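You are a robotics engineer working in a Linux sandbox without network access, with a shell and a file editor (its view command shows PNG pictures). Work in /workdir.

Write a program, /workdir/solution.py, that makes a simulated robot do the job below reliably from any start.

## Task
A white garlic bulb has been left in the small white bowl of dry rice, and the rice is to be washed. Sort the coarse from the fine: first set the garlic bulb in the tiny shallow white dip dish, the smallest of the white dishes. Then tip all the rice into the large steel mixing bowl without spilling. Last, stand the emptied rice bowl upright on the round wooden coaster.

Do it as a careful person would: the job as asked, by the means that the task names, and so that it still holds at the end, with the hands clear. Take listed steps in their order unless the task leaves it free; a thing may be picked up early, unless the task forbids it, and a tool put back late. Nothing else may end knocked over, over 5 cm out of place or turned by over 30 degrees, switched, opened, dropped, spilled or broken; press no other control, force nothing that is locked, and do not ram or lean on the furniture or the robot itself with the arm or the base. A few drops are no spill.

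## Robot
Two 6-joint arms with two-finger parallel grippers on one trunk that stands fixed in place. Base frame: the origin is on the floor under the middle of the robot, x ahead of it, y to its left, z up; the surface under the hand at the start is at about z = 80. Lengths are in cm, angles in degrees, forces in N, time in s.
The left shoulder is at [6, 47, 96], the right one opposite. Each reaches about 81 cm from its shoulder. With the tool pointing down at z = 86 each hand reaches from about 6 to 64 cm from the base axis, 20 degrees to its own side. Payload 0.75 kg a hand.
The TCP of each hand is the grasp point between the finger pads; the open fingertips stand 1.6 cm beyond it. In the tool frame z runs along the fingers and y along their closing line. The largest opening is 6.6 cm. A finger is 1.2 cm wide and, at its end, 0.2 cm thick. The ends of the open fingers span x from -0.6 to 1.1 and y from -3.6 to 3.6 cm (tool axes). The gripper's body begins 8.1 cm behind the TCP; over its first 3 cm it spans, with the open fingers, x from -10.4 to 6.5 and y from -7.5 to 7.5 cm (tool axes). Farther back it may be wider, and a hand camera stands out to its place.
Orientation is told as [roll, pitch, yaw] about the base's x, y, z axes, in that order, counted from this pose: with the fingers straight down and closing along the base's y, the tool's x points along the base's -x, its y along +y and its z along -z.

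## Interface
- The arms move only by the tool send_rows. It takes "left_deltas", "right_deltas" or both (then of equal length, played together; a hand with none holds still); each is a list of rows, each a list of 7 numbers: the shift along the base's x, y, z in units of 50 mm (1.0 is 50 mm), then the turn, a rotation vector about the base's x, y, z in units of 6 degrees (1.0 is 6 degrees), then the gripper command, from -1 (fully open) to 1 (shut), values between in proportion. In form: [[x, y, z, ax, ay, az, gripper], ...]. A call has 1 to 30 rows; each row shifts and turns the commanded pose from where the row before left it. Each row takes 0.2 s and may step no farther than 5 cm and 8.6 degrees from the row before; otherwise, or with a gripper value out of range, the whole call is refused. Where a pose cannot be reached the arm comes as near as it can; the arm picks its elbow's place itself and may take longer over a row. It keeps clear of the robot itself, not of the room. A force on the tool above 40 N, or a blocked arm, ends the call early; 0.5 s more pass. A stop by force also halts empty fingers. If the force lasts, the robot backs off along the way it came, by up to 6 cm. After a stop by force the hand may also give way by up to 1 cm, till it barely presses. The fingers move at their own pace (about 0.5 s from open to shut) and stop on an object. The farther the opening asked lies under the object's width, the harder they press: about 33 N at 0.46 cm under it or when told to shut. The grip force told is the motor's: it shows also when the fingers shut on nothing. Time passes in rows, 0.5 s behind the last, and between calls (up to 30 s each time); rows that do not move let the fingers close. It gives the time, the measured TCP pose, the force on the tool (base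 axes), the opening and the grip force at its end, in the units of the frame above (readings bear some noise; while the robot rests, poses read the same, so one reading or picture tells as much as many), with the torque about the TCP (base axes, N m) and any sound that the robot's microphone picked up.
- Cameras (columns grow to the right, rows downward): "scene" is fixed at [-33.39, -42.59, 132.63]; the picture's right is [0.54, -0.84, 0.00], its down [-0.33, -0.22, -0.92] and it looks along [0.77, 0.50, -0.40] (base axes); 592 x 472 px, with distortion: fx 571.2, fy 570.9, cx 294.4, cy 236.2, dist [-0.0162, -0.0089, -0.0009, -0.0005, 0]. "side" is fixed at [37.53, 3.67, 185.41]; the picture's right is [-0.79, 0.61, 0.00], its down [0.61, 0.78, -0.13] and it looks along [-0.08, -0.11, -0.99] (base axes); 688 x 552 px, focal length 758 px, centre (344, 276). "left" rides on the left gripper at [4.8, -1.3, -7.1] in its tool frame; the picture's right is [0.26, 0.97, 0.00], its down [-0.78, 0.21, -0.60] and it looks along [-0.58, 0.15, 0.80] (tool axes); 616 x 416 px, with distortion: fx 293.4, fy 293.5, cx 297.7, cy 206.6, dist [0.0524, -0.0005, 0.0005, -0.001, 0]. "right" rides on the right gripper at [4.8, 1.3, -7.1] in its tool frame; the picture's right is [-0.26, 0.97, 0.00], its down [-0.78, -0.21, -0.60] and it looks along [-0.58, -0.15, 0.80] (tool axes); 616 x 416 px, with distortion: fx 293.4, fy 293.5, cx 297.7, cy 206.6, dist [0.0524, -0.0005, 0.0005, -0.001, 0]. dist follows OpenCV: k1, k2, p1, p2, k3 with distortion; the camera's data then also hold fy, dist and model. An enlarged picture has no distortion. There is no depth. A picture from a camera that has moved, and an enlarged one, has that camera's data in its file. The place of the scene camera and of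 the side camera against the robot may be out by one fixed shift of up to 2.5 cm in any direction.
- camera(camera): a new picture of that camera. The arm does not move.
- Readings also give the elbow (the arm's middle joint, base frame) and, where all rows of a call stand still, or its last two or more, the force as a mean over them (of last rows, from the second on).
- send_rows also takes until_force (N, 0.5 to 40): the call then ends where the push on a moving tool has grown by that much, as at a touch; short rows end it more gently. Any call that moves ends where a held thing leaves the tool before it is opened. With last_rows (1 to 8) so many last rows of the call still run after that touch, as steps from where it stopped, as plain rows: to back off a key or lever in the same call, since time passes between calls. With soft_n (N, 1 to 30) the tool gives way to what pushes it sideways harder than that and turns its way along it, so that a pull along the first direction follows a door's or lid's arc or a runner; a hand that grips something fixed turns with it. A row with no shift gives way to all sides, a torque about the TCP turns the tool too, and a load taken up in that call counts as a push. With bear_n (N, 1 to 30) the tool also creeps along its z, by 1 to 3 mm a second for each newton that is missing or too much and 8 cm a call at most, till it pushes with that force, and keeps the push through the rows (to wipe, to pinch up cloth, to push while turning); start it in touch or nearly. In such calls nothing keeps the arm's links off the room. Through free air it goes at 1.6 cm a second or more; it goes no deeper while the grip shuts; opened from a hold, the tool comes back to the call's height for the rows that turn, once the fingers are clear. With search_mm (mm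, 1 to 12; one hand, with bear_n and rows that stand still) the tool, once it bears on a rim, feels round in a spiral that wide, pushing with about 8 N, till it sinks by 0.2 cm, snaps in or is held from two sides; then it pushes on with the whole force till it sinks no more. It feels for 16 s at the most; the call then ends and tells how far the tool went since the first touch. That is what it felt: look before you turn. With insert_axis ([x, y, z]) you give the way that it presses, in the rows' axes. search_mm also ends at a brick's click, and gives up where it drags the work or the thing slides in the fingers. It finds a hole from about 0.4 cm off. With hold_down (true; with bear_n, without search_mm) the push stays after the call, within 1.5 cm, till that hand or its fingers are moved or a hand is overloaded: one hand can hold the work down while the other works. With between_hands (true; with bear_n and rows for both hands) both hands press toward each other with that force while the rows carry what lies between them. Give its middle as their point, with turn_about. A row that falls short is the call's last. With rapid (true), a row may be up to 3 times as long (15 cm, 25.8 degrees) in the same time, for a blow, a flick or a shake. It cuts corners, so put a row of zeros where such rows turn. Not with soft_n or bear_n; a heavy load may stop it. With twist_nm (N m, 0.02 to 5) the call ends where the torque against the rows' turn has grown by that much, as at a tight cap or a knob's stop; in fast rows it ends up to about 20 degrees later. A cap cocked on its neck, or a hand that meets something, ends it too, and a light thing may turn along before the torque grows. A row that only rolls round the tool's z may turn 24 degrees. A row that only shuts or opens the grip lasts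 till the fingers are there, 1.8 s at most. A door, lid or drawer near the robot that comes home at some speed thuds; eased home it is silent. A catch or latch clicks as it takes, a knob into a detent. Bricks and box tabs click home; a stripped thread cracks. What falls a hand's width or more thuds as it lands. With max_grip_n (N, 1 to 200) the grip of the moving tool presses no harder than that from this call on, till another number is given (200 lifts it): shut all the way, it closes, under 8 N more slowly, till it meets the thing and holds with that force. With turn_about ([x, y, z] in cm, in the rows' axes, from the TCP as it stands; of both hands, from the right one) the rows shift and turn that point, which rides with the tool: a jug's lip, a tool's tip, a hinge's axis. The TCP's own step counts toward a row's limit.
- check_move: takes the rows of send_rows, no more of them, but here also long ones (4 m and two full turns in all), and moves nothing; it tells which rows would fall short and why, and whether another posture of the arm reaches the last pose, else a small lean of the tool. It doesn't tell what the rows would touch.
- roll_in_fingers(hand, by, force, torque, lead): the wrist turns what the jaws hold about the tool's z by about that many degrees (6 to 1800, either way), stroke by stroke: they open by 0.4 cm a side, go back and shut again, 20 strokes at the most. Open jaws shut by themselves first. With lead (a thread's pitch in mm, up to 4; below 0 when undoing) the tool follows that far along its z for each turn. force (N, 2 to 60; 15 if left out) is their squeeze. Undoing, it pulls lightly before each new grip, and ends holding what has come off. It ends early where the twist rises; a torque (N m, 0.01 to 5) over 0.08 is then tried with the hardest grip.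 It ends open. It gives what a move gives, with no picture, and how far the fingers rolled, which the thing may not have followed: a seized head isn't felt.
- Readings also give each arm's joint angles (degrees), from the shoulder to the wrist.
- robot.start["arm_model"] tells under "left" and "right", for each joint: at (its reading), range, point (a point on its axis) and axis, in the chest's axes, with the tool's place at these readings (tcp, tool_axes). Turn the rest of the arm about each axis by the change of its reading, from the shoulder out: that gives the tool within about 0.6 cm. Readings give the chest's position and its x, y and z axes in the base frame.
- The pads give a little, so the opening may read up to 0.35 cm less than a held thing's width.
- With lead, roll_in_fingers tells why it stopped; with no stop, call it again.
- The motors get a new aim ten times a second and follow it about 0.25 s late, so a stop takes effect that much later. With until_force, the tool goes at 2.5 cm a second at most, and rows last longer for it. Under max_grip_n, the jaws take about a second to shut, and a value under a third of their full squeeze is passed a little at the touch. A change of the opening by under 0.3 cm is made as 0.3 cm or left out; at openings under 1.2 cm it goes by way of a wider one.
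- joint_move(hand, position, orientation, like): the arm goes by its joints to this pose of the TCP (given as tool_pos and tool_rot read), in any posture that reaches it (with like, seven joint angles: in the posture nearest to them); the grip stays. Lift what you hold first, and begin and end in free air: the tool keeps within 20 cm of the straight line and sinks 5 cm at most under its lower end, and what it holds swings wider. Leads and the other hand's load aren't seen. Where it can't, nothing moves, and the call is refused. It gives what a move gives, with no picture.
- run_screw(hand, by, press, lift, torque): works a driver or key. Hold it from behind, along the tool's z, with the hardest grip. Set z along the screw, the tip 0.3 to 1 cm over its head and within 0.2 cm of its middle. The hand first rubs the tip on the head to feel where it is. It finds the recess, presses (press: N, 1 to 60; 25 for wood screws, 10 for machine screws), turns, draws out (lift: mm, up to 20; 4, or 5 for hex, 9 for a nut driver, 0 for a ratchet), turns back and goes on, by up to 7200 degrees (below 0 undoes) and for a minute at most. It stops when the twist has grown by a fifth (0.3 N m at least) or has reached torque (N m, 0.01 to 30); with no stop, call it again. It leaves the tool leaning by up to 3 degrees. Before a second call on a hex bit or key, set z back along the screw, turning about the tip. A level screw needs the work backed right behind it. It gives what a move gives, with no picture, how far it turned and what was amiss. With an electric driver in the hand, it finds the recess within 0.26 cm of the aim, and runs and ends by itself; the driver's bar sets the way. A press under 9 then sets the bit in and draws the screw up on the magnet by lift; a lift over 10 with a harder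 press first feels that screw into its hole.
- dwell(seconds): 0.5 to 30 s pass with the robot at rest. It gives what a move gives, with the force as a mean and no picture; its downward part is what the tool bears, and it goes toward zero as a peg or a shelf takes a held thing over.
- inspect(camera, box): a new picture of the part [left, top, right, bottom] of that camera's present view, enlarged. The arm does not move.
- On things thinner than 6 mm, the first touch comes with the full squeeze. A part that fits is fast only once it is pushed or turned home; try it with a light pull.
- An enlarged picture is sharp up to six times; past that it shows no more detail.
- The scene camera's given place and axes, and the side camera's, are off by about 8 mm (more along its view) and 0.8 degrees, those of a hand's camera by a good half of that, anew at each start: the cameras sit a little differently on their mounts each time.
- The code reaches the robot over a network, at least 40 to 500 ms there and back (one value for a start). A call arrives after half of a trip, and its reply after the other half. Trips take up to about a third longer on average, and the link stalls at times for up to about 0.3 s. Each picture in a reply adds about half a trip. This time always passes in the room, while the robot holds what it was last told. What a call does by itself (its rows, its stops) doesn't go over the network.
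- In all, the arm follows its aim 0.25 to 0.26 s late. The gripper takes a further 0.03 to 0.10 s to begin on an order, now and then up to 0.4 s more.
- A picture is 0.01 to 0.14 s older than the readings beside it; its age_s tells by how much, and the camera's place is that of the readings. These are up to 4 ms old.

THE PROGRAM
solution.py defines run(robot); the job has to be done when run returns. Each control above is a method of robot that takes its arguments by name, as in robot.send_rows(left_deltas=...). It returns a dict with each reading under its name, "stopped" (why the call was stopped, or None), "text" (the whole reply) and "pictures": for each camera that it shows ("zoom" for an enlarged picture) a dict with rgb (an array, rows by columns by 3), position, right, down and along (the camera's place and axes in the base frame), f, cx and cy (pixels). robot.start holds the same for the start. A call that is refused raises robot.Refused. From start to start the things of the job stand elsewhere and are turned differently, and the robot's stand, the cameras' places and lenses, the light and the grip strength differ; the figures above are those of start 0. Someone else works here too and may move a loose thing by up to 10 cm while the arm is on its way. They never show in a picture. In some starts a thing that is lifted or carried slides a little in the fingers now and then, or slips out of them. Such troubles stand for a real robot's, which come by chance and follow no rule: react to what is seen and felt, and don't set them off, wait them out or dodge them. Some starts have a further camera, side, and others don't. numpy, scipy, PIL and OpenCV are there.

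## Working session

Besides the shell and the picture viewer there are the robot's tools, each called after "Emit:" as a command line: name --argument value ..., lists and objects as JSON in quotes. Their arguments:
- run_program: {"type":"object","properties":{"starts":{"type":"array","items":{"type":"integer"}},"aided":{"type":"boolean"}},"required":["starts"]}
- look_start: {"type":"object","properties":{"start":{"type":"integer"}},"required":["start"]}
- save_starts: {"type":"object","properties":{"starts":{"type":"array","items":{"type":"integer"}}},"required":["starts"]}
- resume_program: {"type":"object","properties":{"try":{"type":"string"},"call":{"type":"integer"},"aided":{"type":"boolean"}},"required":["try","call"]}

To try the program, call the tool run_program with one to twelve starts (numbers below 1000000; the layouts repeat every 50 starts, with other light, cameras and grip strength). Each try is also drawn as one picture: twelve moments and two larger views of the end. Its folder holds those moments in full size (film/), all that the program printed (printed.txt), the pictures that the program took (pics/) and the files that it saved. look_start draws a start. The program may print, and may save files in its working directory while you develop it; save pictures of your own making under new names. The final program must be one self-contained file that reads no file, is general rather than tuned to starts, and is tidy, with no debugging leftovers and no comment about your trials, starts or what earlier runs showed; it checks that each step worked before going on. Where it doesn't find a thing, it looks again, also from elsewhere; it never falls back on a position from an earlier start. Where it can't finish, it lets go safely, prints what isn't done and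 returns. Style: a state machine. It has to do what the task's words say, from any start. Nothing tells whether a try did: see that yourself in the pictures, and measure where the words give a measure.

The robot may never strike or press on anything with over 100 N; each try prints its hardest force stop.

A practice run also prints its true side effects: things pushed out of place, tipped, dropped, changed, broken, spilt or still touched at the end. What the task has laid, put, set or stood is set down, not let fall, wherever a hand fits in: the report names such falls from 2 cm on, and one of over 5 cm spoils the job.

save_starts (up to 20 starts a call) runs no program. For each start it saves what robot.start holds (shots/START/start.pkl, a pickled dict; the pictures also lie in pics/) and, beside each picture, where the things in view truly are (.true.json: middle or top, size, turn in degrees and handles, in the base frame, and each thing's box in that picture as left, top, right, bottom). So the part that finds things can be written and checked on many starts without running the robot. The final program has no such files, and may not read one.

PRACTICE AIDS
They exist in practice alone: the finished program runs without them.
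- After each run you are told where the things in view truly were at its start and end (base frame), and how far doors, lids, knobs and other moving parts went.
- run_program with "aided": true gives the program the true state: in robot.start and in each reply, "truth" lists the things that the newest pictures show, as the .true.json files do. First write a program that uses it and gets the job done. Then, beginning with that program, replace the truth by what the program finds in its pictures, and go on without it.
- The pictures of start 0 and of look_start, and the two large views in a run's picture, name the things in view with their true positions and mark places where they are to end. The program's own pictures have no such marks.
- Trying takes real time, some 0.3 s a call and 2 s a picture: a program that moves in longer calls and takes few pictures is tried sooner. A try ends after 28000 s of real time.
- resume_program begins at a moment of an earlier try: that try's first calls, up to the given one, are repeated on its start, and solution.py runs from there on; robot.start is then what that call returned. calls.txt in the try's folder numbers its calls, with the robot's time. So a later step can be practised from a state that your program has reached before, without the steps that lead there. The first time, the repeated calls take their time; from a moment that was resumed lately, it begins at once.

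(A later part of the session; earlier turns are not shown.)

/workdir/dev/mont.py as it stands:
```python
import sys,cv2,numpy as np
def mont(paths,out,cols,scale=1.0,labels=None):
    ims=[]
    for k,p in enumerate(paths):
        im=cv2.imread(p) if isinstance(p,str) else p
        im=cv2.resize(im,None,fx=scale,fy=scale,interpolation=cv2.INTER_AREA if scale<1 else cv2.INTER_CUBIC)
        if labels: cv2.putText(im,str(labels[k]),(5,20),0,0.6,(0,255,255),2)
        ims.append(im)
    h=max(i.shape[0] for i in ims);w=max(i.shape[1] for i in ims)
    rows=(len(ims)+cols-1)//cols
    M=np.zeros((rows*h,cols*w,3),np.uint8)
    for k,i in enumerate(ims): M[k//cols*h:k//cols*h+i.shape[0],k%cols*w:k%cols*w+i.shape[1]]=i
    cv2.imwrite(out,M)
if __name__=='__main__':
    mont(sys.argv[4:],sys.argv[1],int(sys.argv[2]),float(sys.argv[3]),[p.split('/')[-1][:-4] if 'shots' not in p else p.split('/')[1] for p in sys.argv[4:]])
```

View /tmp/m1.png

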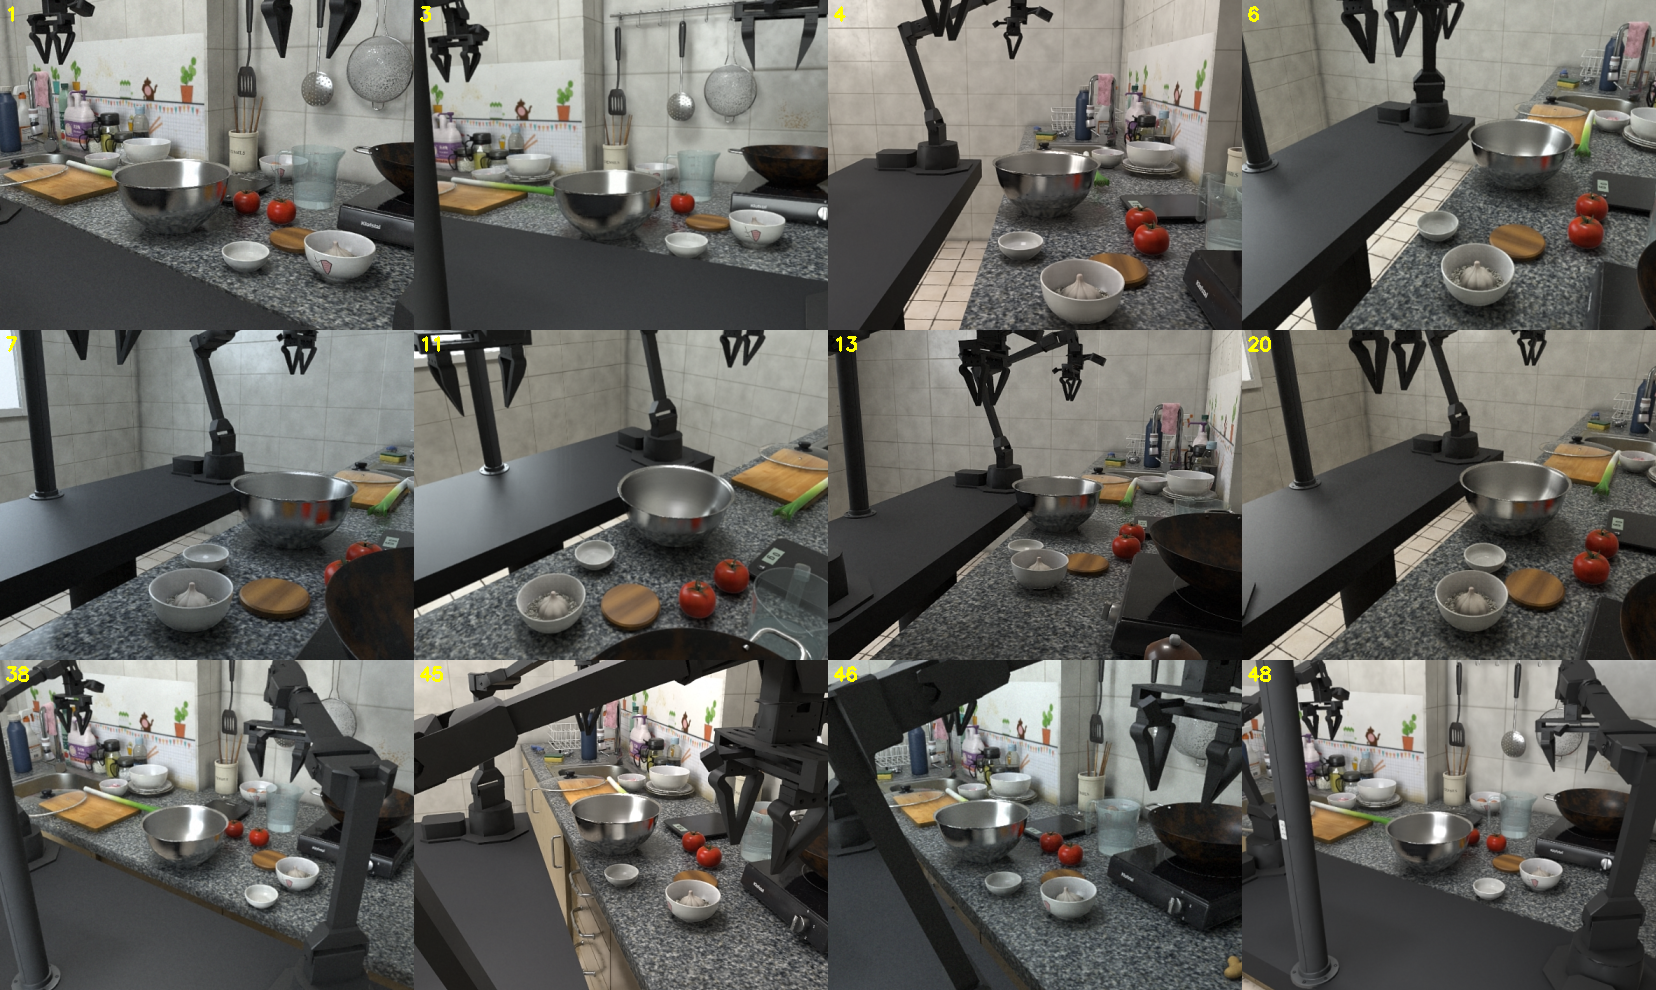

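View /tmp/m2.png

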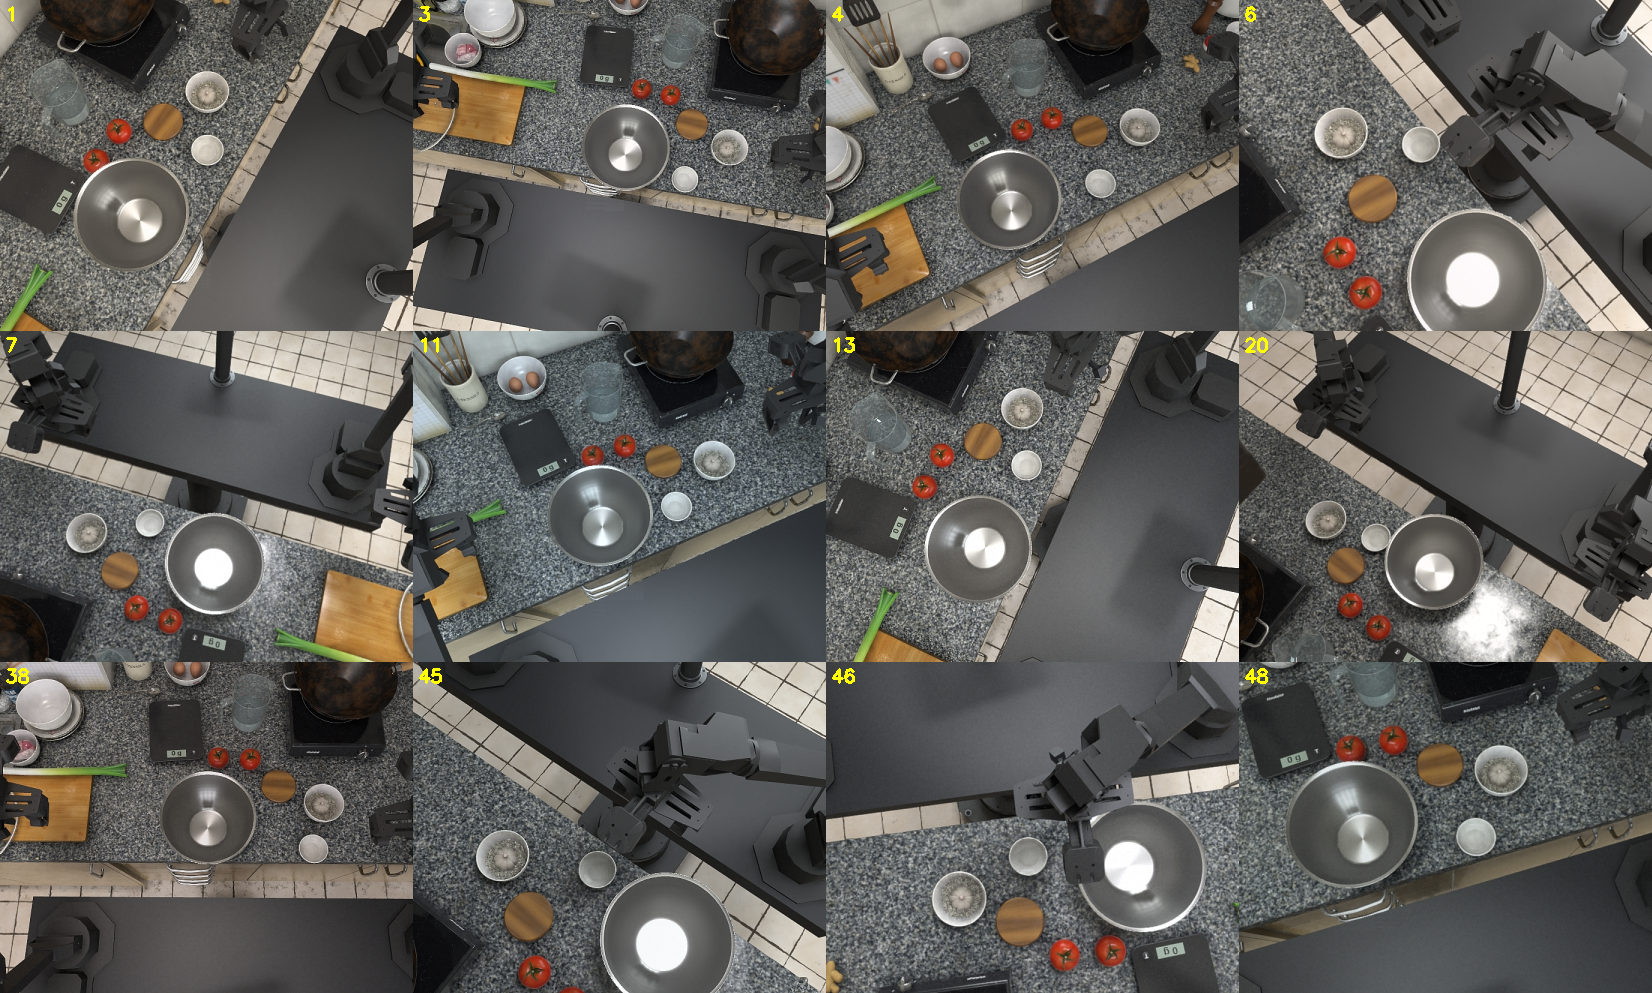

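View /tmp/m3.png

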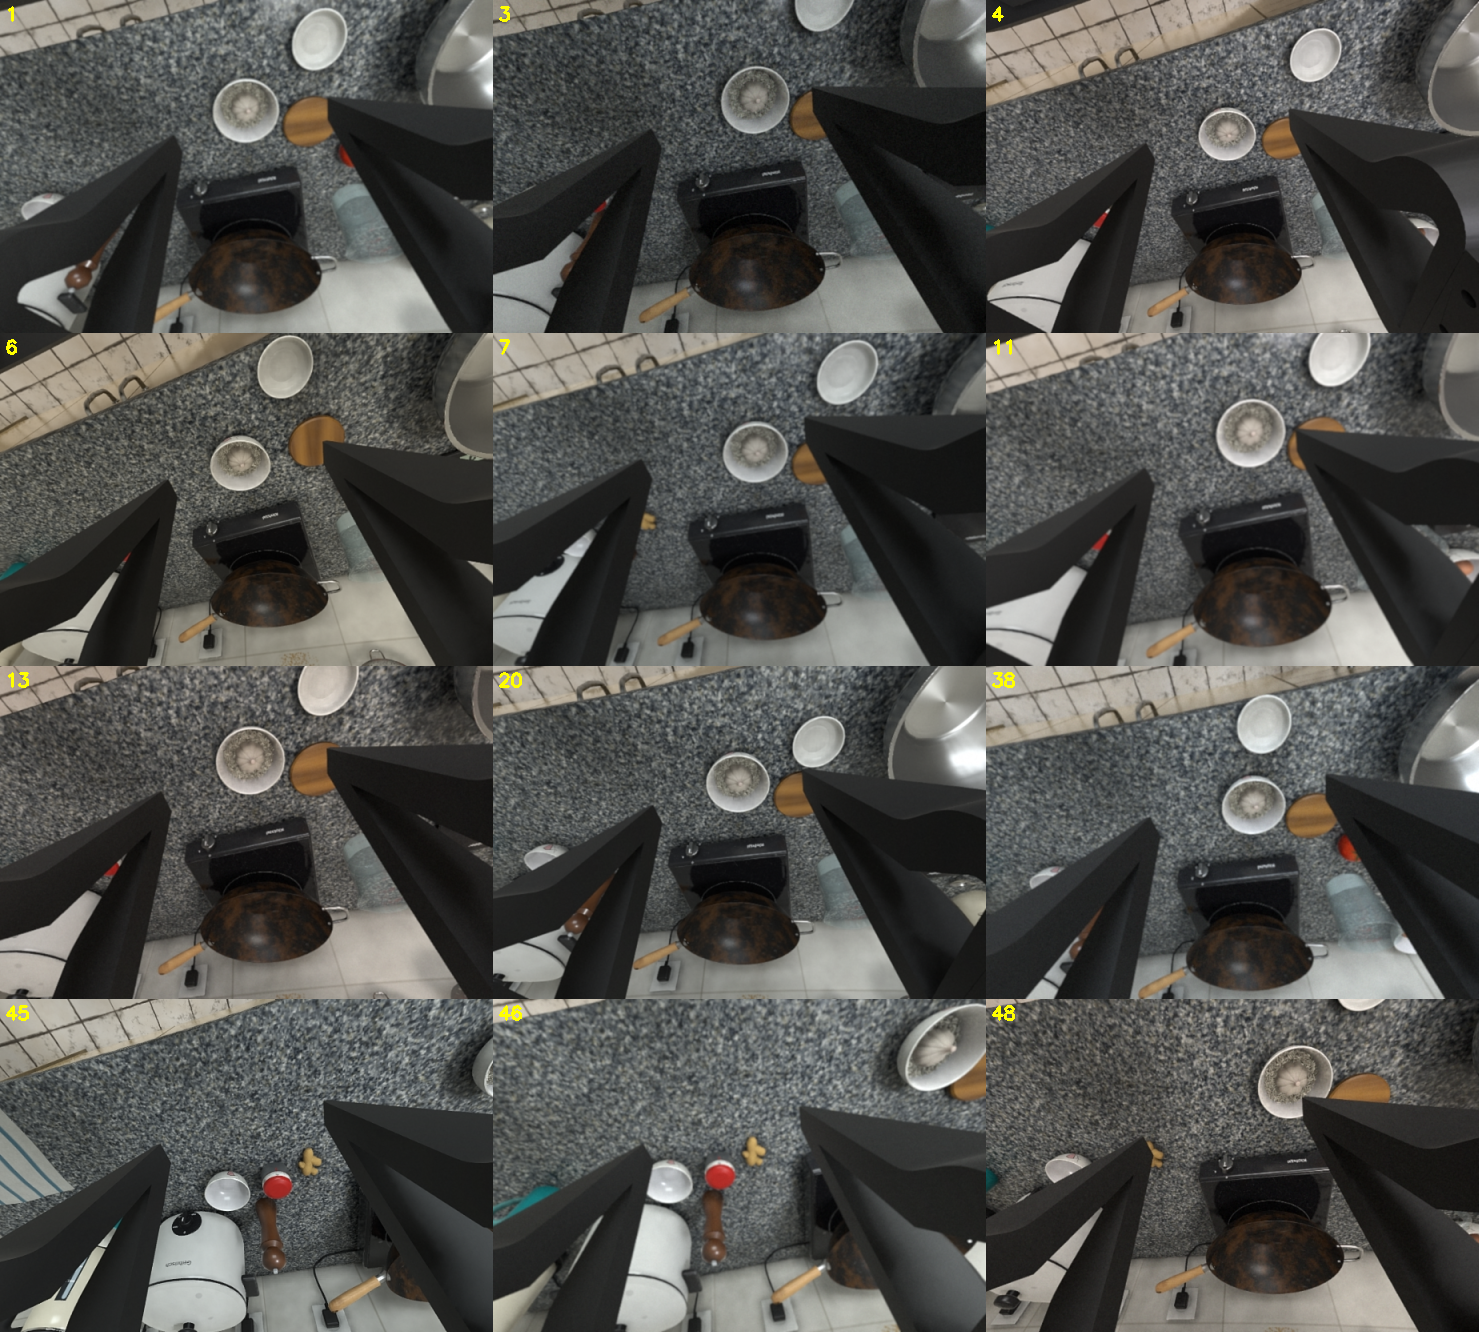

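```bash
cd /workdir; cat > dev/x1.py <<'E'
import numpy as np, pickle, time
from scipy.spatial.transform import Rotation as Rot
R0=np.diag([-1.,1,-1])
def rot_of(rpy): return Rot.from_euler('xyz',rpy,degrees=True).as_matrix()@R0
LOG=[]
def rec(tag,r):
    d={k:v for k,v in r.items()}
    LOG.append((tag,d))
    print(tag,'t',r['time_s'] if 'time_s' in r else None,r.get('right_tool_pos'),r.get('right_tool_rot'),r.get('right_ft_force'),r.get('right_width'),r.get('right_joint angles'),r['stopped'],list(r['pictures']))
def run(robot):
    print([a for a in dir(robot) if not a.startswith('_')])
    s=robot.start
    T={t['name']:t for t in s['truth']}
    print(s['truth'])
    cp=np.array(s['right_tool_pos']); cR=rot_of(s['right_tool_rot'])
    def go(p,R,g=-1,tag='go',**kw):
        nonlocal cp,cR
        d=np.array(p,float)-cp; w=Rot.from_matrix(R@cR.T).as_rotvec(degrees=True)
        n=int(max(1,np.ceil(np.linalg.norm(d)/2.5),np.ceil(np.linalg.norm(w)/6)))
        rows=[[*(d/n/5),*(w/n/6),g]]*n
        rows=[[float(x) for x in r] for r in rows]
        r=robot.send_rows(right_deltas=rows,**kw)
        cp=np.array(p,float);cR=R
        print('  cmd',cp,Rot.from_matrix(R@R0.T).as_euler('xyz',degrees=True).round(1))
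        rec(tag,r); return r
    B=np.array(T['small rice bowl']['centre'])
    def zoom(cam,pt,half):
        c=s['pictures'][cam]; d=pt-c['position']
        u=c['cx']+c['f']*d@c['right']/(d@c['along']); v=c['cy']+c['f']*d@c['down']/(d@c['along'])
        r=robot.inspect(camera=cam,box=[int(u-half),int(v-half*.75),int(u+half),int(v+half*.75)]); rec('zoom',r); print(r['text'])
    zoom('scene',B,60); zoom('side',B,60)
    zoom('scene',np.array(T['dip dish']['centre']),50)
    r=go(cp,cR); print(r['text'])
    go(cp,cR); go(cp,cR)
    r=robot.camera(camera='right'); rec('cam',r); print(r['text'])
    go([B[0]-8,B[1],105],R0)
    go(cp,cR)
    go([B[0]-4,B[1],98],R0)
    go([B[0],B[1],92],R0)
    go([B[0],B[1],89],R0)
    zoom('scene',B+[0,0,5],100)
    go([B[0],B[1],98],R0)
    go([B[0],B[1],98],rot_of([0,0,45]))
    go([B[0],B[1],98],rot_of([0,0,-45]))
    go([B[0],B[1],98],rot_of([0,30,0]))
    go([B[0]-5,B[1],95],rot_of([0,-30,0]))
    go([35,-5,112],rot_of([0,20,0]),g=1)
    go([35,5,112],rot_of([0,20,0]),g=0)
    r=robot.check_move(right_deltas=[[0,1,0,0,0,0,-1]]*5); print(r)
    r=robot.dwell(seconds=0.5); print(r['text'])
    pickle.dump(LOG,open('log.pkl','wb'))
E
cp dev/x1.py solution.py
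```

```text
(no output)
```

Emit:
run_program --starts '[1]' --aided true

```text
start 1: the program ran to its end; ended at 27 s after 22 calls; force stops 0; side effects: none; picture: runs/004_start1/film.png
truly, at the start (base frame, cm): garlic bulb middle [40.0, -22.0, 83.3], turned -90.0 degrees; dip dish middle [32.1, -8.3, 81.5], turned 70.0 degrees; small rice bowl middle [40.0, -22.0, 82.8], turned -90.0 degrees; steel mixing bowl middle [38.0, 16.0, 86.2], turned -90.0 degrees; round wooden coaster middle [47.0, -10.0, 80.7], turned -90.0 degrees; scrap of leek skin middle [24.0, 62.3, 80.1], turned -85.0 degrees; leek middle [51.1, 58.6, 82.9], turned -90.0 degrees; bamboo chopping board middle [40.4, 64.5, 80.9], turned -90.0 degrees
truly, at the end (base frame, cm): garlic bulb middle [40.0, -22.0, 83.3], turned -90.0 degrees; dip dish middle [32.1, -8.3, 81.5], turned 70.0 degrees; small rice bowl middle [40.0, -22.0, 82.8], turned -90.0 degrees; steel mixing bowl middle [38.0, 16.0, 86.2], turned -90.0 degrees; round wooden coaster middle [47.0, -10.0, 80.7], turned -90.0 degrees; tomato middle [55.2, -1.2, 82.6]; tomato middle [55.6, 8.7, 82.6]; scrap of leek skin middle [24.0, 62.3, 80.1], turned -85.0 degrees; leek middle [51.1, 58.6, 82.9], turned -90.0 degrees; bamboo chopping board middle [40.4, 64.5, 80.9], turned -90.0 degrees; measuring jug middle [70.5, 0.5, 87.2], turned 110.0 degrees; kitchen scale tare button middle [57.8, 16.4, 81.9], slid to -0.0 (shut 0.0, open 0.2); induction plate heat dial middle [56.4, -36.0, 83.7], turned to 210.0 degrees (shut 210.0, open 0.0)
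truly, parts that move: induction plate heat dial turns from 210 (shut) to 0 (open) degrees: 210 at the start, 210 to 210 on the way, 210 at the end; kitchen scale tare button slides from 0 (shut) to 2 (open) mm: -0 at the start, -0 to -0 on the way, -0 at the end
': [80.0, 83.0]}, {'name': 'small rice bowl', 'centre': [40.0, -22.0, 82.8], 'size': [11.6, 11.6, 5.7], 'yaw': -90.0, 'tilt': 0, 'foot_top_z': [80.0, 85.7]}, {'name': 'steel mixing bowl', 'centre': [38.0, 16.0, 86.2], 'size': [26.0, 25.6, 12.5], 'yaw': -90.0, 'tilt': 0, 'foot_top_z': [80.0, 92.5]}, {'name': 'round wooden coaster', 'centre': [47.0, -10.0, 80.7], 'size': [10.8, 10.8, 1.4], 'yaw': -90.0, 'tilt': 0, 'foot_top_z': [80.0, 81.4]}, {'name': 'tomato', 'centre': [55.2, -1.2, 82.6], 'corners': [[58.2, 0.0, 82.2], [54.0, 1.8, 82.6], [52.1, -2.4, 82.5], [56.6, -4.2, 82.4]], 'top_z': 85.3}, {'name': 'tomato', 'centre': [55.6, 8.7, 82.6], 'corners': [[58.6, 7.4, 82.7], [57.0, 11.7, 82.4], [52.7, 10.4, 83.0], [54.1, 5.9, 82.6]], 'top_z': 85.2}, {'name': 'scrap of leek skin', 'centre': [24.0, 62.3, 80.1], 'size': [0.8, 0.5, 0.3], 'yaw': -85.0, 'tilt': 0, 'foot_top_z': [80.0, 80.3]}, {'name': 'leek', 'centre': [51.1, 58.6, 82.9], 'size': [43.6, 4.4, 2.3], 'yaw': -90.0, 'tilt': 0, 'foot_top_z': [81.8, 84.1]}, {'name': 'bamboo chopping board', 'centre': [40.4, 64.5, 80.9], 'size': [33.3, 22.9, 1.8], 'yaw': -90.0, 'tilt': 0, 'foot_top_z': [80.0, 81.8]}, {'name': 'measuring jug', 'centre': [70.5, 0.5, 87.2], 'size': [17.3, 12.0, 14.5], 'yaw': 110.0, 'tilt': 0, 'foot_top_z': [80.0, 94.5], 'handles': [[67.8, 8.0, 88.0]]}, {'name': 'kitchen scale tare button', 'centre': [57.8, 16.4, 81.9], 'handles': [[57.8, 16.4, 82.1]], 'moves': 'slides', 'axis': [0.0, 0.0, -1.0], 'now': -0.0, 'shut_open': [0.0, 0.2]}, {'name': 'induction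 plate heat dial', 'centre': [56.4, -36.0, 83.7], 'handles': [[56.5, -36.0, 83.7]], 'moves': 'turns', 'axis': [-0.98, 0.0, 0.22], 'pivot': [57.4, -36.0, 83.4], 'now': 210.0, 'shut_open': [210.0, 0.0]}], 'pictures': {}}
time_s: 26.8
left_tool_pos: [30.05, 47.01, 117.12]
left_tool_rot: [0.0, 0.3, 0.1]
left_ft_force: [-0.4, 0.2, 0.1]
left_mean force: [-0.29, 0.54, -0.36]
left_ft_torque: [0.04, -0.01, 0.02]
left_width: 6.6
left_finger_force: 0.1
left_joint angles: [0.0, -18.4, 0.0, 87.4, 0.0, 111.4, 0.0]
left_elbow: [2.19, 46.99, 126.28]
right_tool_pos: [34.99, -7.7, 107.98]
right_tool_rot: [-0.5, 12.0, -0.4]
right_ft_force: [9.8, 10.4, 5.8]
right_mean force: [9.54, 11.41, 6.3]
right_ft_torque: [-0.39, 0.1, -0.01]
right_width: 3.3
right_finger_force: 0.0
right_joint angles: [49.9, 42.9, 0.0, 20.2, 10.9, 124.6, 55.9]
right_elbow: [21.9, -28.01, 113.91]
chest position: [0.0, 0.01, 95.98]
chest axes: [[1.0, 0.0, 0.0], [0.0, 1.0, 0.0], [0.0, 0.0, 1.0]]
```

```bash
cd /workdir; ls -R runs/004_start1 | head -100; cut -c1-400 runs/004_start1/printed.txt | head -120; cat runs/004_start1/calls.txt | cut -c1-200
```

```text
runs/004_start1:
calls.txt
film
film.png
log.pkl
pics
printed.txt
solution.py

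runs/004_start1/film:
00_0s.png
01_0s.png
02_6s.png
03_6s.png
04_11s.png
05_11s.png
06_17s.png
07_17s.png
08_22s.png
09_22s.png
10_27s.png
11_27s.png

runs/004_start1/pics:
000_left.json
000_left.png
000_right.json
000_right.png
000_scene.json
000_scene.png
000_side.json
000_side.png
001_zoom.json
001_zoom.png
002_zoom.json
002_zoom.png
003_zoom.json
003_zoom.png
007_right.json
007_right.png
014_zoom.json
014_zoom.png
['Refused', 'start']
[{'name': 'garlic bulb', 'centre': [40.0, -22.0, 83.3], 'size': [5.6, 5.6, 5.1], 'yaw': -90.0, 'tilt': 0, 'foot_top_z': [80.7, 85.8]}, {'name': 'dip dish', 'centre': [32.1, -8.3, 81.5], 'size': [8.5, 8.3, 3.0], 'yaw': 70.0, 'tilt': 0, 'foot_top_z': [80.0, 83.0]}, {'name': 'small rice bowl', 'centre': [40.0, -22.0, 82.8], 'size': [11.6, 11.6, 5.7], 'yaw': -90.0, 'tilt': 0, 'foot_top_z': [80.0, 85.7
zoom t None None None None None None None ['zoom']
4.89 times; it has an f, cx and cy of its own
zoom t None None None None None None None ['zoom']
5.73 times; it has an f, cx and cy of its own
zoom t None None None None None None None ['zoom']
5.91 times; it has an f, cx and cy of its own
  cmd [ 28.9  -20.56 117.29] [-0.3  0.2  0. ]
go t 1.2 [28.92, -20.56, 117.29] [-0.4, 0.1, 0.0] [-0.9, -1.7, -2.6] 6.6 [49.2, 2.9, 0.0, 64.3, -0.1, 113.2, 49.1] None []
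time_s: 1.2
left_tool_pos: [30.03, 47.0, 117.12]
left_tool_rot: [0.1, 0.3, 0.1]
left_ft_force: [-0.1, 0.9, -0.3]
left_mean force: [-0.12, 0.74, 0.51]
left_ft_torque: [0.09, 0.06, 0.01]
left_width: 6.6
left_finger_force: 0.1
left_joint angles: [0.0, -18.4, 0.0, 87.4, -0.1, 111.4, 0.1]
left_elbow: [2.19, 46.99, 126.28]
right_tool_pos: [28.92, -20.56, 117.29]
right_tool_rot: [-0.4, 0.1, 0.0]
right_ft_force: [-0.9, -1.7, -2.6]
right_mean force: [-1.04, -1.94, -2.82]
right_ft_torque: [0.12, -0.04, 0.06]
right_width: 6.6
right_finger_force: 0.1
right_joint angles: [49.2, 2.9, 0.0, 64.3, -0.1, 113.2, 49.1]
right_elbow: [10.9, -41.4, 125.7]
right joints allow a turn about the tool's z of: [120.0, -220.0]
chest position: [0.0, 0.01, 95.98]
chest axes: [[1.0, 0.0, 0.0], [0.0, 1.0, 0.0], [0.0, 0.0, 1.0]]
  cmd [ 28.9  -20.56 117.29] [-0.3  0.2  0. ]
go t 2.0 [28.91, -20.56, 117.3] [-0.4, 0.1, 0.0] [-1.2, -2.8, -1.9] 6.6 [49.2, 2.9, 0.0, 64.3, -0.1, 113.2, 49.1] None []
  cmd [ 28.9  -20.56 117.29] [-0.3  0.2  0. ]
go t 2.8 [28.91, -20.55, 117.3] [-0.4, 0.1, 0.0] [-0.7, -2.1, -1.6] 6.6 [49.2, 2.9, 0.0, 64.3, -0.1, 113.2, 49.1] None []
cam t None None None None None None None ['right']
taken
  cmd [ 32. -22. 105.] [0. 0. 0.]
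go t 4.8 [31.89, -21.9, 104.55] [-0.6, 0.6, 0.1] [8.5, 9.6, 5.8] 6.6 [44.1, 0.8, 0.0, 91.8, 0.0, 88.3, 44.0] None []
  cmd [ 32. -22. 105.] [0. 0. 0.]
go t 5.6 [31.91, -21.93, 104.48] [-0.6, 0.6, 0.1] [8.5, 9.3, 4.8] 6.6 [44.0, 0.8, 0.0, 92.0, 0.1, 88.1, 43.9] None []
  cmd [ 36. -22.  98.] [0. 0. 0.]
go t 7.0 [35.74, -22.1, 98.59] [0.5, -0.4, 0.1] [-0.2, 0.5, 5.1] 6.6 [39.9, 6.5, 0.0, 96.2, 0.1, 76.8, 39.7] None []
  cmd [ 40. -22.  92.] [0. 0. 0.]
go t 8.2 [39.38, -22.31, 92.25] [0.0, 0.2, 0.1] [-11.9, -7.4, -0.2] 6.6 [36.4, 15.4, 0.0, 96.3, 0.2, 68.5, 36.2] None []
  cmd [ 40. -22.  89.] [0. 0. 0.]
go t 9.1 [39.75, -22.1, 89.59] [0.4, -0.3, 0.1] [0.5, 1.5, 6.7] 6.6 [36.3, 17.8, 0.0, 98.3, 0.2, 63.4, 36.1] None []
zoom t None None None None None None None ['zoom']
2.94 times; it has an f, cx and cy of its own
  cmd [ 40. -22.  98.] [0. 0. 0.]
go t 10.7 [39.55, -22.2, 96.38] [-0.9, 1.6, 0.2] [1.7, 0.3, -7.5] 6.6 [36.4, 14.4, 0.0, 89.5, 0.2, 78.0, 36.0] None []
  cmd [ 40. -22.  98.] [ 0.  0. 45.]
go t 12.9 [39.65, -22.16, 96.91] [0.9, 1.6, 44.8] [-3.2, -0.9, -7.5] 6.6 [36.1, 14.4, 0.0, 88.6, 0.7, 78.9, -8.8] None []
  cmd [ 40. -22.  98.] [  0.   0. -45.]
go t 16.7 [39.85, -22.25, 97.01] [-1.5, -0.2, -44.5] [1.3, 1.0, -6.4] 6.6 [36.4, 14.3, 0.0, 88.5, -0.4, 78.7, 81.0] None []
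  cmd [ 40. -22.  98.] [ 0. 30.  0.]
go t 19.1 [39.74, -22.25, 98.13] [-0.3, 29.7, -0.6] [-17.6, -10.2, -4.1] 6.6 [29.6, 30.5, 0.0, 65.9, 15.1, 109.3, 31.8] None []
  cmd [ 35. -22.  95.] [  0. -30.   0.]
go t 21.9 [34.89, -22.33, 94.32] [-0.8, -28.8, 0.2] [9.7, 10.7, -1.5] 6.6 [52.3, -1.5, 0.0, 120.1, -31.5, 48.1, 70.8] None []
  cmd [ 35.  -5. 112.] [ 0. 20.  0.]
go t 24.3 [34.82, -8.0, 109.19] [0.2, 11.2, -0.2] [-12.0, -12.0, -6.6] 0.0 [49.9, 42.4, 0.0, 18.4, 10.9, 125.8, 55.9] None []
  cmd [ 35.   5. 112.] [ 0. 20.  0.]
go t 25.6 [34.99, -7.7, 107.98] [-0.5, 12.0, -0.4] [10.2, 12.5, 6.0] 3.3 [49.9, 42.9, 0.0, 20.2, 10.9, 124.6, 55.9] None []
{'stopped': None, 'text': 'right hand would fall short: row 1, 2, 3, 4, 5 (row 1: joint 5 at its end (1 is at the shoulder); short by 4.8 cm and 0.0 degrees; no clear posture reaches the last pose from here)', 'right hand would fall short': 'row 1, 2, 3, 4, 5 (row 1: joint 5 at its end (1 is at the shoulder); short by 4.8 cm and 0.0 degrees; no clear posture reaches the last pose from here)', 'tru
time_s: 26.8
left_tool_pos: [30.05, 47.01, 117.12]
left_tool_rot: [0.0, 0.3, 0.1]
left_ft_force: [-0.4, 0.2, 0.1]
left_mean force: [-0.29, 0.54, -0.36]
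left_ft_torque: [0.04, -0.01, 0.02]
left_width: 6.6
left_finger_force: 0.1
left_joint angles: [0.0, -18.4, 0.0, 87.4, 0.0, 111.4, 0.0]
left_elbow: [2.19, 46.99, 126.28]
right_tool_pos: [34.99, -7.7, 107.98]
right_tool_rot: [-0.5, 12.0, -0.4]
right_ft_force: [9.8, 10.4, 5.8]
right_mean force: [9.54, 11.41, 6.3]
right_ft_torque: [-0.39, 0.1, -0.01]
right_width: 3.3
right_finger_force: 0.0
right_joint angles: [49.9, 42.9, 0.0, 20.2, 10.9, 124.6, 55.9]
right_elbow: [21.9, -28.01, 113.91]
chest position: [0.0, 0.01, 95.98]
chest axes: [[1.0, 0.0, 0.0], [0.0, 1.0, 0.0], [0.0, 0.0, 1.0]]
1 0.1 s inspect
2 0.2 s inspect
3 0.4 s inspect
4 1.2 s send_rows
5 2.0 s send_rows
6 2.8 s send_rows
7 2.9 s camera
8 4.8 s send_rows
9 5.6 s send_rows
10 7.0 s send_rows
11 8.2 s send_rows
12 9.1 s send_rows
13 9.2 s inspect
14 10.7 s send_rows
15 12.9 s send_rows
16 16.7 s send_rows
17 19.1 s send_rows
18 21.9 s send_rows
19 24.3 s send_rows
20 25.6 s send_rows
21 25.7 s check_move
22 26.8 s dwell
```

View /workdir/runs/004_start1/film.png

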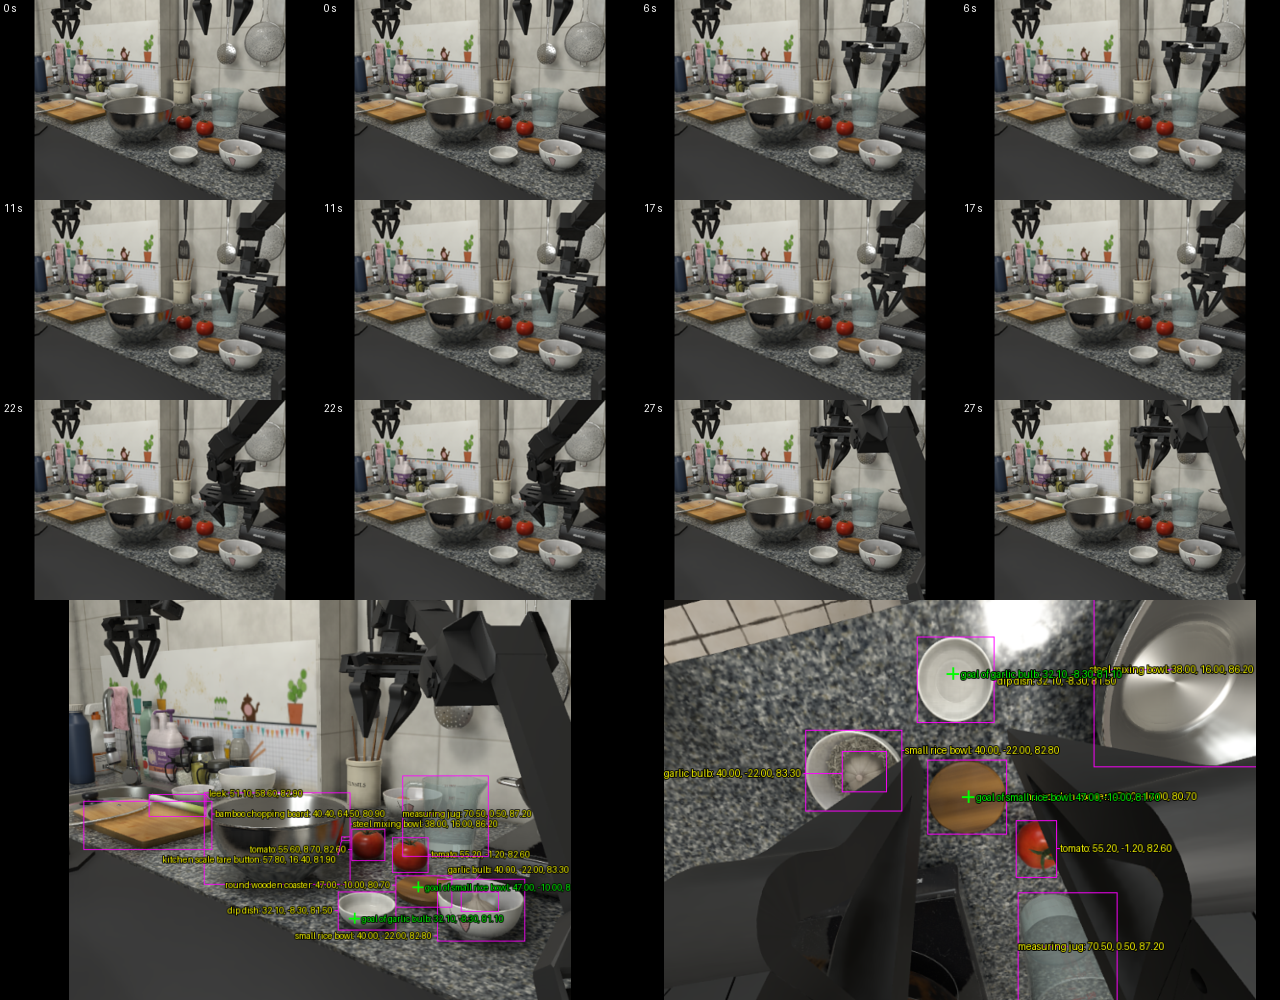

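```bash
cd /workdir; python3 dev/mont.py /tmp/m1.png 2 1.3 runs/004_start1/pics/{001,002,003,014}_zoom.png; cat runs/004_start1/pics/001_zoom.json
```

```text
{"position": [-24.91, -51.76, 116.51], "right": [0.655, -0.7556, 0.0], "down": [-0.1761, -0.1527, -0.9725], "along": [0.7348, 0.637, -0.2331], "f": 3044.7, "cx": -522.2, "cy": -449.1, "age_s": 0.111}
```

View /tmp/m1.png

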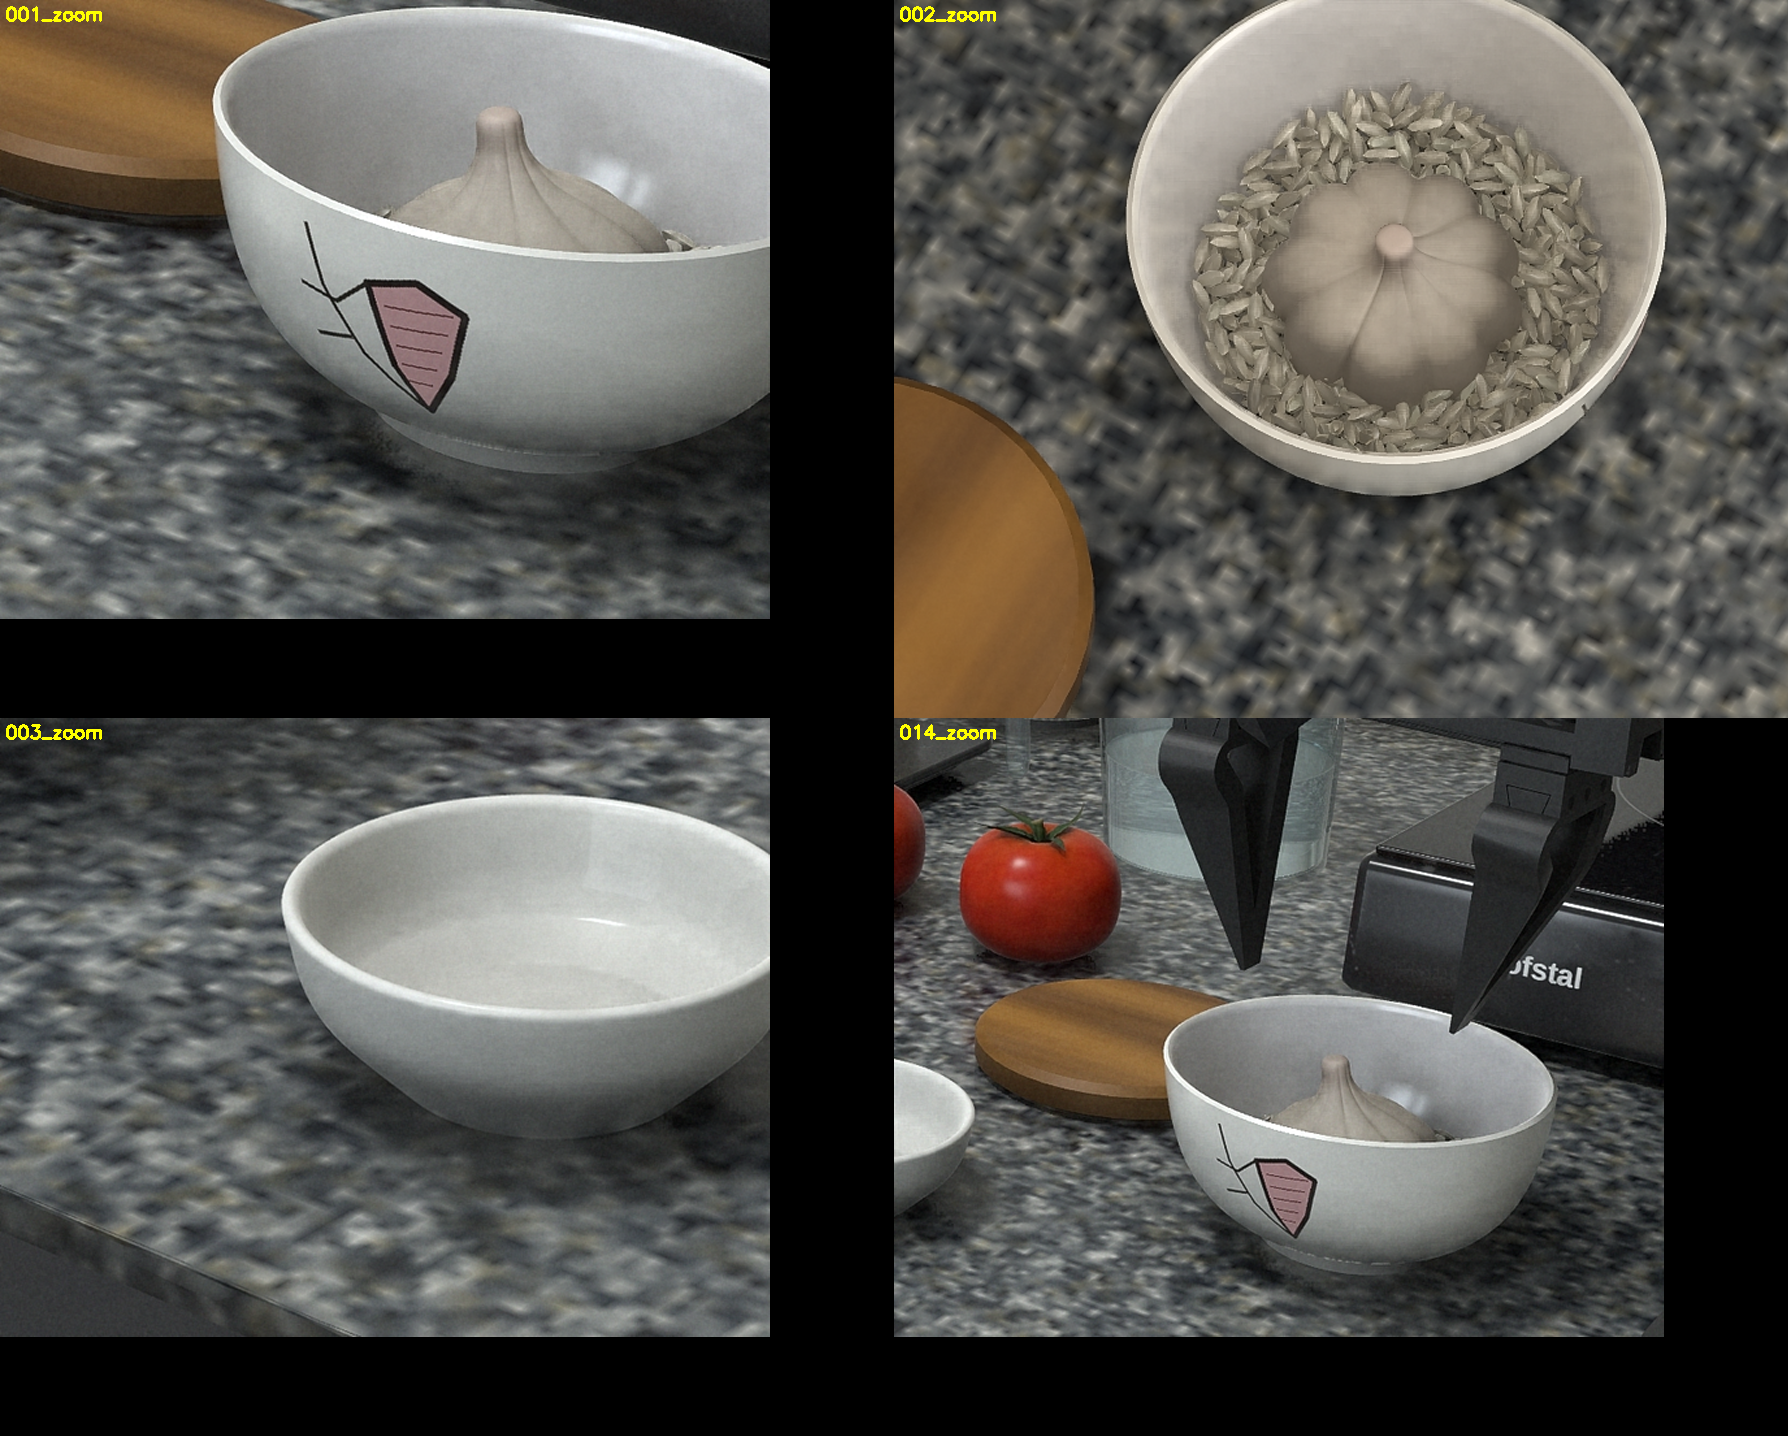

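```bash
cd /workdir; cat > dev/base.py <<'E'
import numpy as np, pickle, time, cv2
from scipy.spatial.transform import Rotation as Rot, Slerp
R0=np.diag([-1.,1,-1])
def rot_of(rpy): return Rot.from_euler('xyz',rpy,degrees=True).as_matrix()@R0
def rpy_of(R): return Rot.from_matrix(R@R0.T).as_euler('xyz',degrees=True)
def rv(v): return Rot.from_rotvec(v,degrees=True).as_matrix()
class Kin:
    def __init__(s,m,chest):
        idx=[0,1,3,4,5,6]; s.idx=idx
        s.at=np.array(m['at'])[idx]; s.pt=np.array(m['point'])[idx]+chest; s.ax=np.array(m['axis'])[idx]
        s.ax/=np.linalg.norm(s.ax,axis=1)[:,None]
        s.rng=np.array(m['range'])[idx]; s.tcp=np.array(m['tcp'])+chest
        u,_,vt=np.linalg.svd(np.array(m['tool_axes']).T); s.R=u@vt
    def fk(s,q,jac=False):
        R=np.eye(3);t=np.zeros(3);P=[];A=[]
        for i in range(6):
            P.append(R@s.pt[i]+t);A.append(R@s.ax[i])
            Ri=rv(s.ax[i]*(q[i]-s.at[i])); t=t+R@(s.pt[i]-Ri@s.pt[i]); R=R@Ri
        p=R@s.tcp+t; Rt=R@s.R
        if not jac: return p,Rt
        J=np.array([np.r_[np.cross(a,p-c)*np.pi/180,a] for a,c in zip(A,P)]).T
        return p,Rt,J
    def ik(s,p,R,q):
        q=np.array(q,float)
        for _ in range(50):
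            a,b,J=s.fk(q,True); e=np.r_[p-a,Rot.from_matrix(R@b.T).as_rotvec(degrees=True)]
            if np.abs(e).max()<1e-4: break
            d=np.linalg.solve(J.T@J+1e-5*np.eye(6),J.T@e); q+=d*min(1,10/np.abs(d).max())
        return q
LOG=[]
class Arm:
    def __init__(s,robot,side):
        s.robot=robot;s.side=side;st=robot.start;s.last=st
        s.cp=np.array(st[side+'_tool_pos']);s.cR=rot_of(st[side+'_tool_rot']);s.g=-1
        LOG.append(dict(tag='start',r=dict(st)))
    @property
    def p(s): return np.array(s.last[s.side+'_tool_pos'])
    @property
    def R(s): return rot_of(s.last[s.side+'_tool_rot'])
    def rows(s,poses,g,v=2.5,w=6):
        rows=[];cp,cR=s.cp,s.cR
        for p,R in poses:
            d=np.array(p,float)-cp; a=Rot.from_matrix(R@cR.T).as_rotvec(degrees=True)
            n=int(max(1,np.ceil(np.linalg.norm(d)/v),np.ceil(np.linalg.norm(a)/w)))
            rows+=[[float(x) for x in [*(d/n/5),*(a/n/6),g]]]*n; cp,cR=np.array(p,float),R
        return rows,cp,cR
    def path(s,poses,g=None,v=2.5,w=6,tag='go',pad=0,**kw):
        if g is not None: s.g=g
        rows,cp,cR=s.rows(poses,s.g,v,w)
        rows+=[[0.]*6+[float(s.g)]]*pad
        for k in range(0,len(rows),30):
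            r=s.robot.send_rows(**{s.side+'_deltas':rows[k:k+30]},**kw); s.last=r
            if r['stopped']: break
        s.cp,s.cR=cp,cR
        LOG.append(dict(tag=tag,side=s.side,cp=cp,cR=cR,r=dict(r)))
        S=s.side
        print(tag,r['time_s'],'cmd',cp.round(2),rpy_of(cR).round(1),'->',r[S+'_tool_pos'],r[S+'_tool_rot'],'F',r[S+'_ft_force'],'w',r[S+'_width'],r[S+'_finger_force'],r[S+'_joint angles'],r['stopped'] or '',[ (k,v) for k,v in r.items() if 'sound' in k or 'short' in k] or '')
        if r['stopped']: s.cp,s.cR=s.p,s.R
        return r
    def go(s,p,R=None,g=None,**kw): return s.path([(p,s.cR if R is None else R)],g,**kw)
    def pic(s,cam=None,tag='pic'):
        r=s.robot.camera(camera=cam or s.side)
        LOG.append(dict(tag=tag,side=s.side,cp=s.cp,cR=s.cR,r=dict(r),last={k:v for k,v in s.last.items() if k!='pictures'}))
        return r['pictures'][cam or s.side]
    def zoom(s,cam,pt,half):
        c=s.robot.start['pictures'][cam]; d=np.array(pt)-c['position']
        u=c['cx']+c['f']*d@c['right']/(d@c['along']); v=c['cy']+c['f']*d@c['down']/(d@c['along'])
        h=half*c['f']/(d@c['along']); H,W=c['rgb'].shape[:2]
        box=[int(max(0,u-h)),int(max(0,v-h*.8)),int(min(W,u+h)),int(min(H,v+h*.8))]
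        if box[2]-box[0]<20 or box[3]-box[1]<20: return
        r=s.robot.inspect(camera=cam,box=box)
        LOG.append(dict(tag='zoom',r=dict(r)))
        return r
def save(): pickle.dump(LOG,open('log.pkl','wb'))
E
cat > dev/x2.py <<'E'
def run(robot):
    s=robot.start
    T={t['name']:np.array(t['centre']) for t in s['truth']}
    A=Arm(robot,'right'); B=T['small rice bowl']; D=T['dip dish'];C=T['round wooden coaster'];S=T['steel mixing bowl']
    def v(p,rpy=(0,0,0),g=None): A.go(p,rot_of(rpy),g); A.pic()
    x,y=B[:2]
    v([x-3,y+3,110]); v([x-3,y+3,104]); v([x-3,y+3,104],g=1); v([x-3,y+3,104],g=0);v([x-3,y+8,104],g=-1); v([x+2,y+3,104])
    v([x,y,98]); v([x,y,93]); v([x,y,90]); v([x,y,88.5])
    v([x+.5,y,88.5]); v([x,y,88.5]); v([x,y+.5,88.5]);v([x,y,88.5]);v([x,y,92])
    v([x,y,96],(0,0,40)); v([x,y,90],(0,0,40))
    v([x,y,98],(0,0,90)); v([x,y,98],(0,0,-30))
    v([x-4,y-3,98],(0,-30,40)); v([x-2,y-3,93],(0,-45,40))
    v([D[0],D[1],98],(0,0,40)); v([D[0],D[1],90],(0,0,40))
    v([C[0]-3,C[1]-3,100],(0,-10,40)); v([D[0],D[1]+4,108],(0,-10,70))
    v([x,y,102],(0,0,40))
    rng=np.random.default_rng(0)
    for k in range(30):
        sc=[3,1,0.4][k%3]
        A.go(np.clip(A.cp+rng.normal(size=3)*sc,[x-8,y-8,94],[x+8,y+8,106]),rv(rng.normal(size=3)*sc)@A.cR,tag='rnd')
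    save()
E
cat dev/base.py dev/x2.py > solution.py
```

```text
(no output)
```

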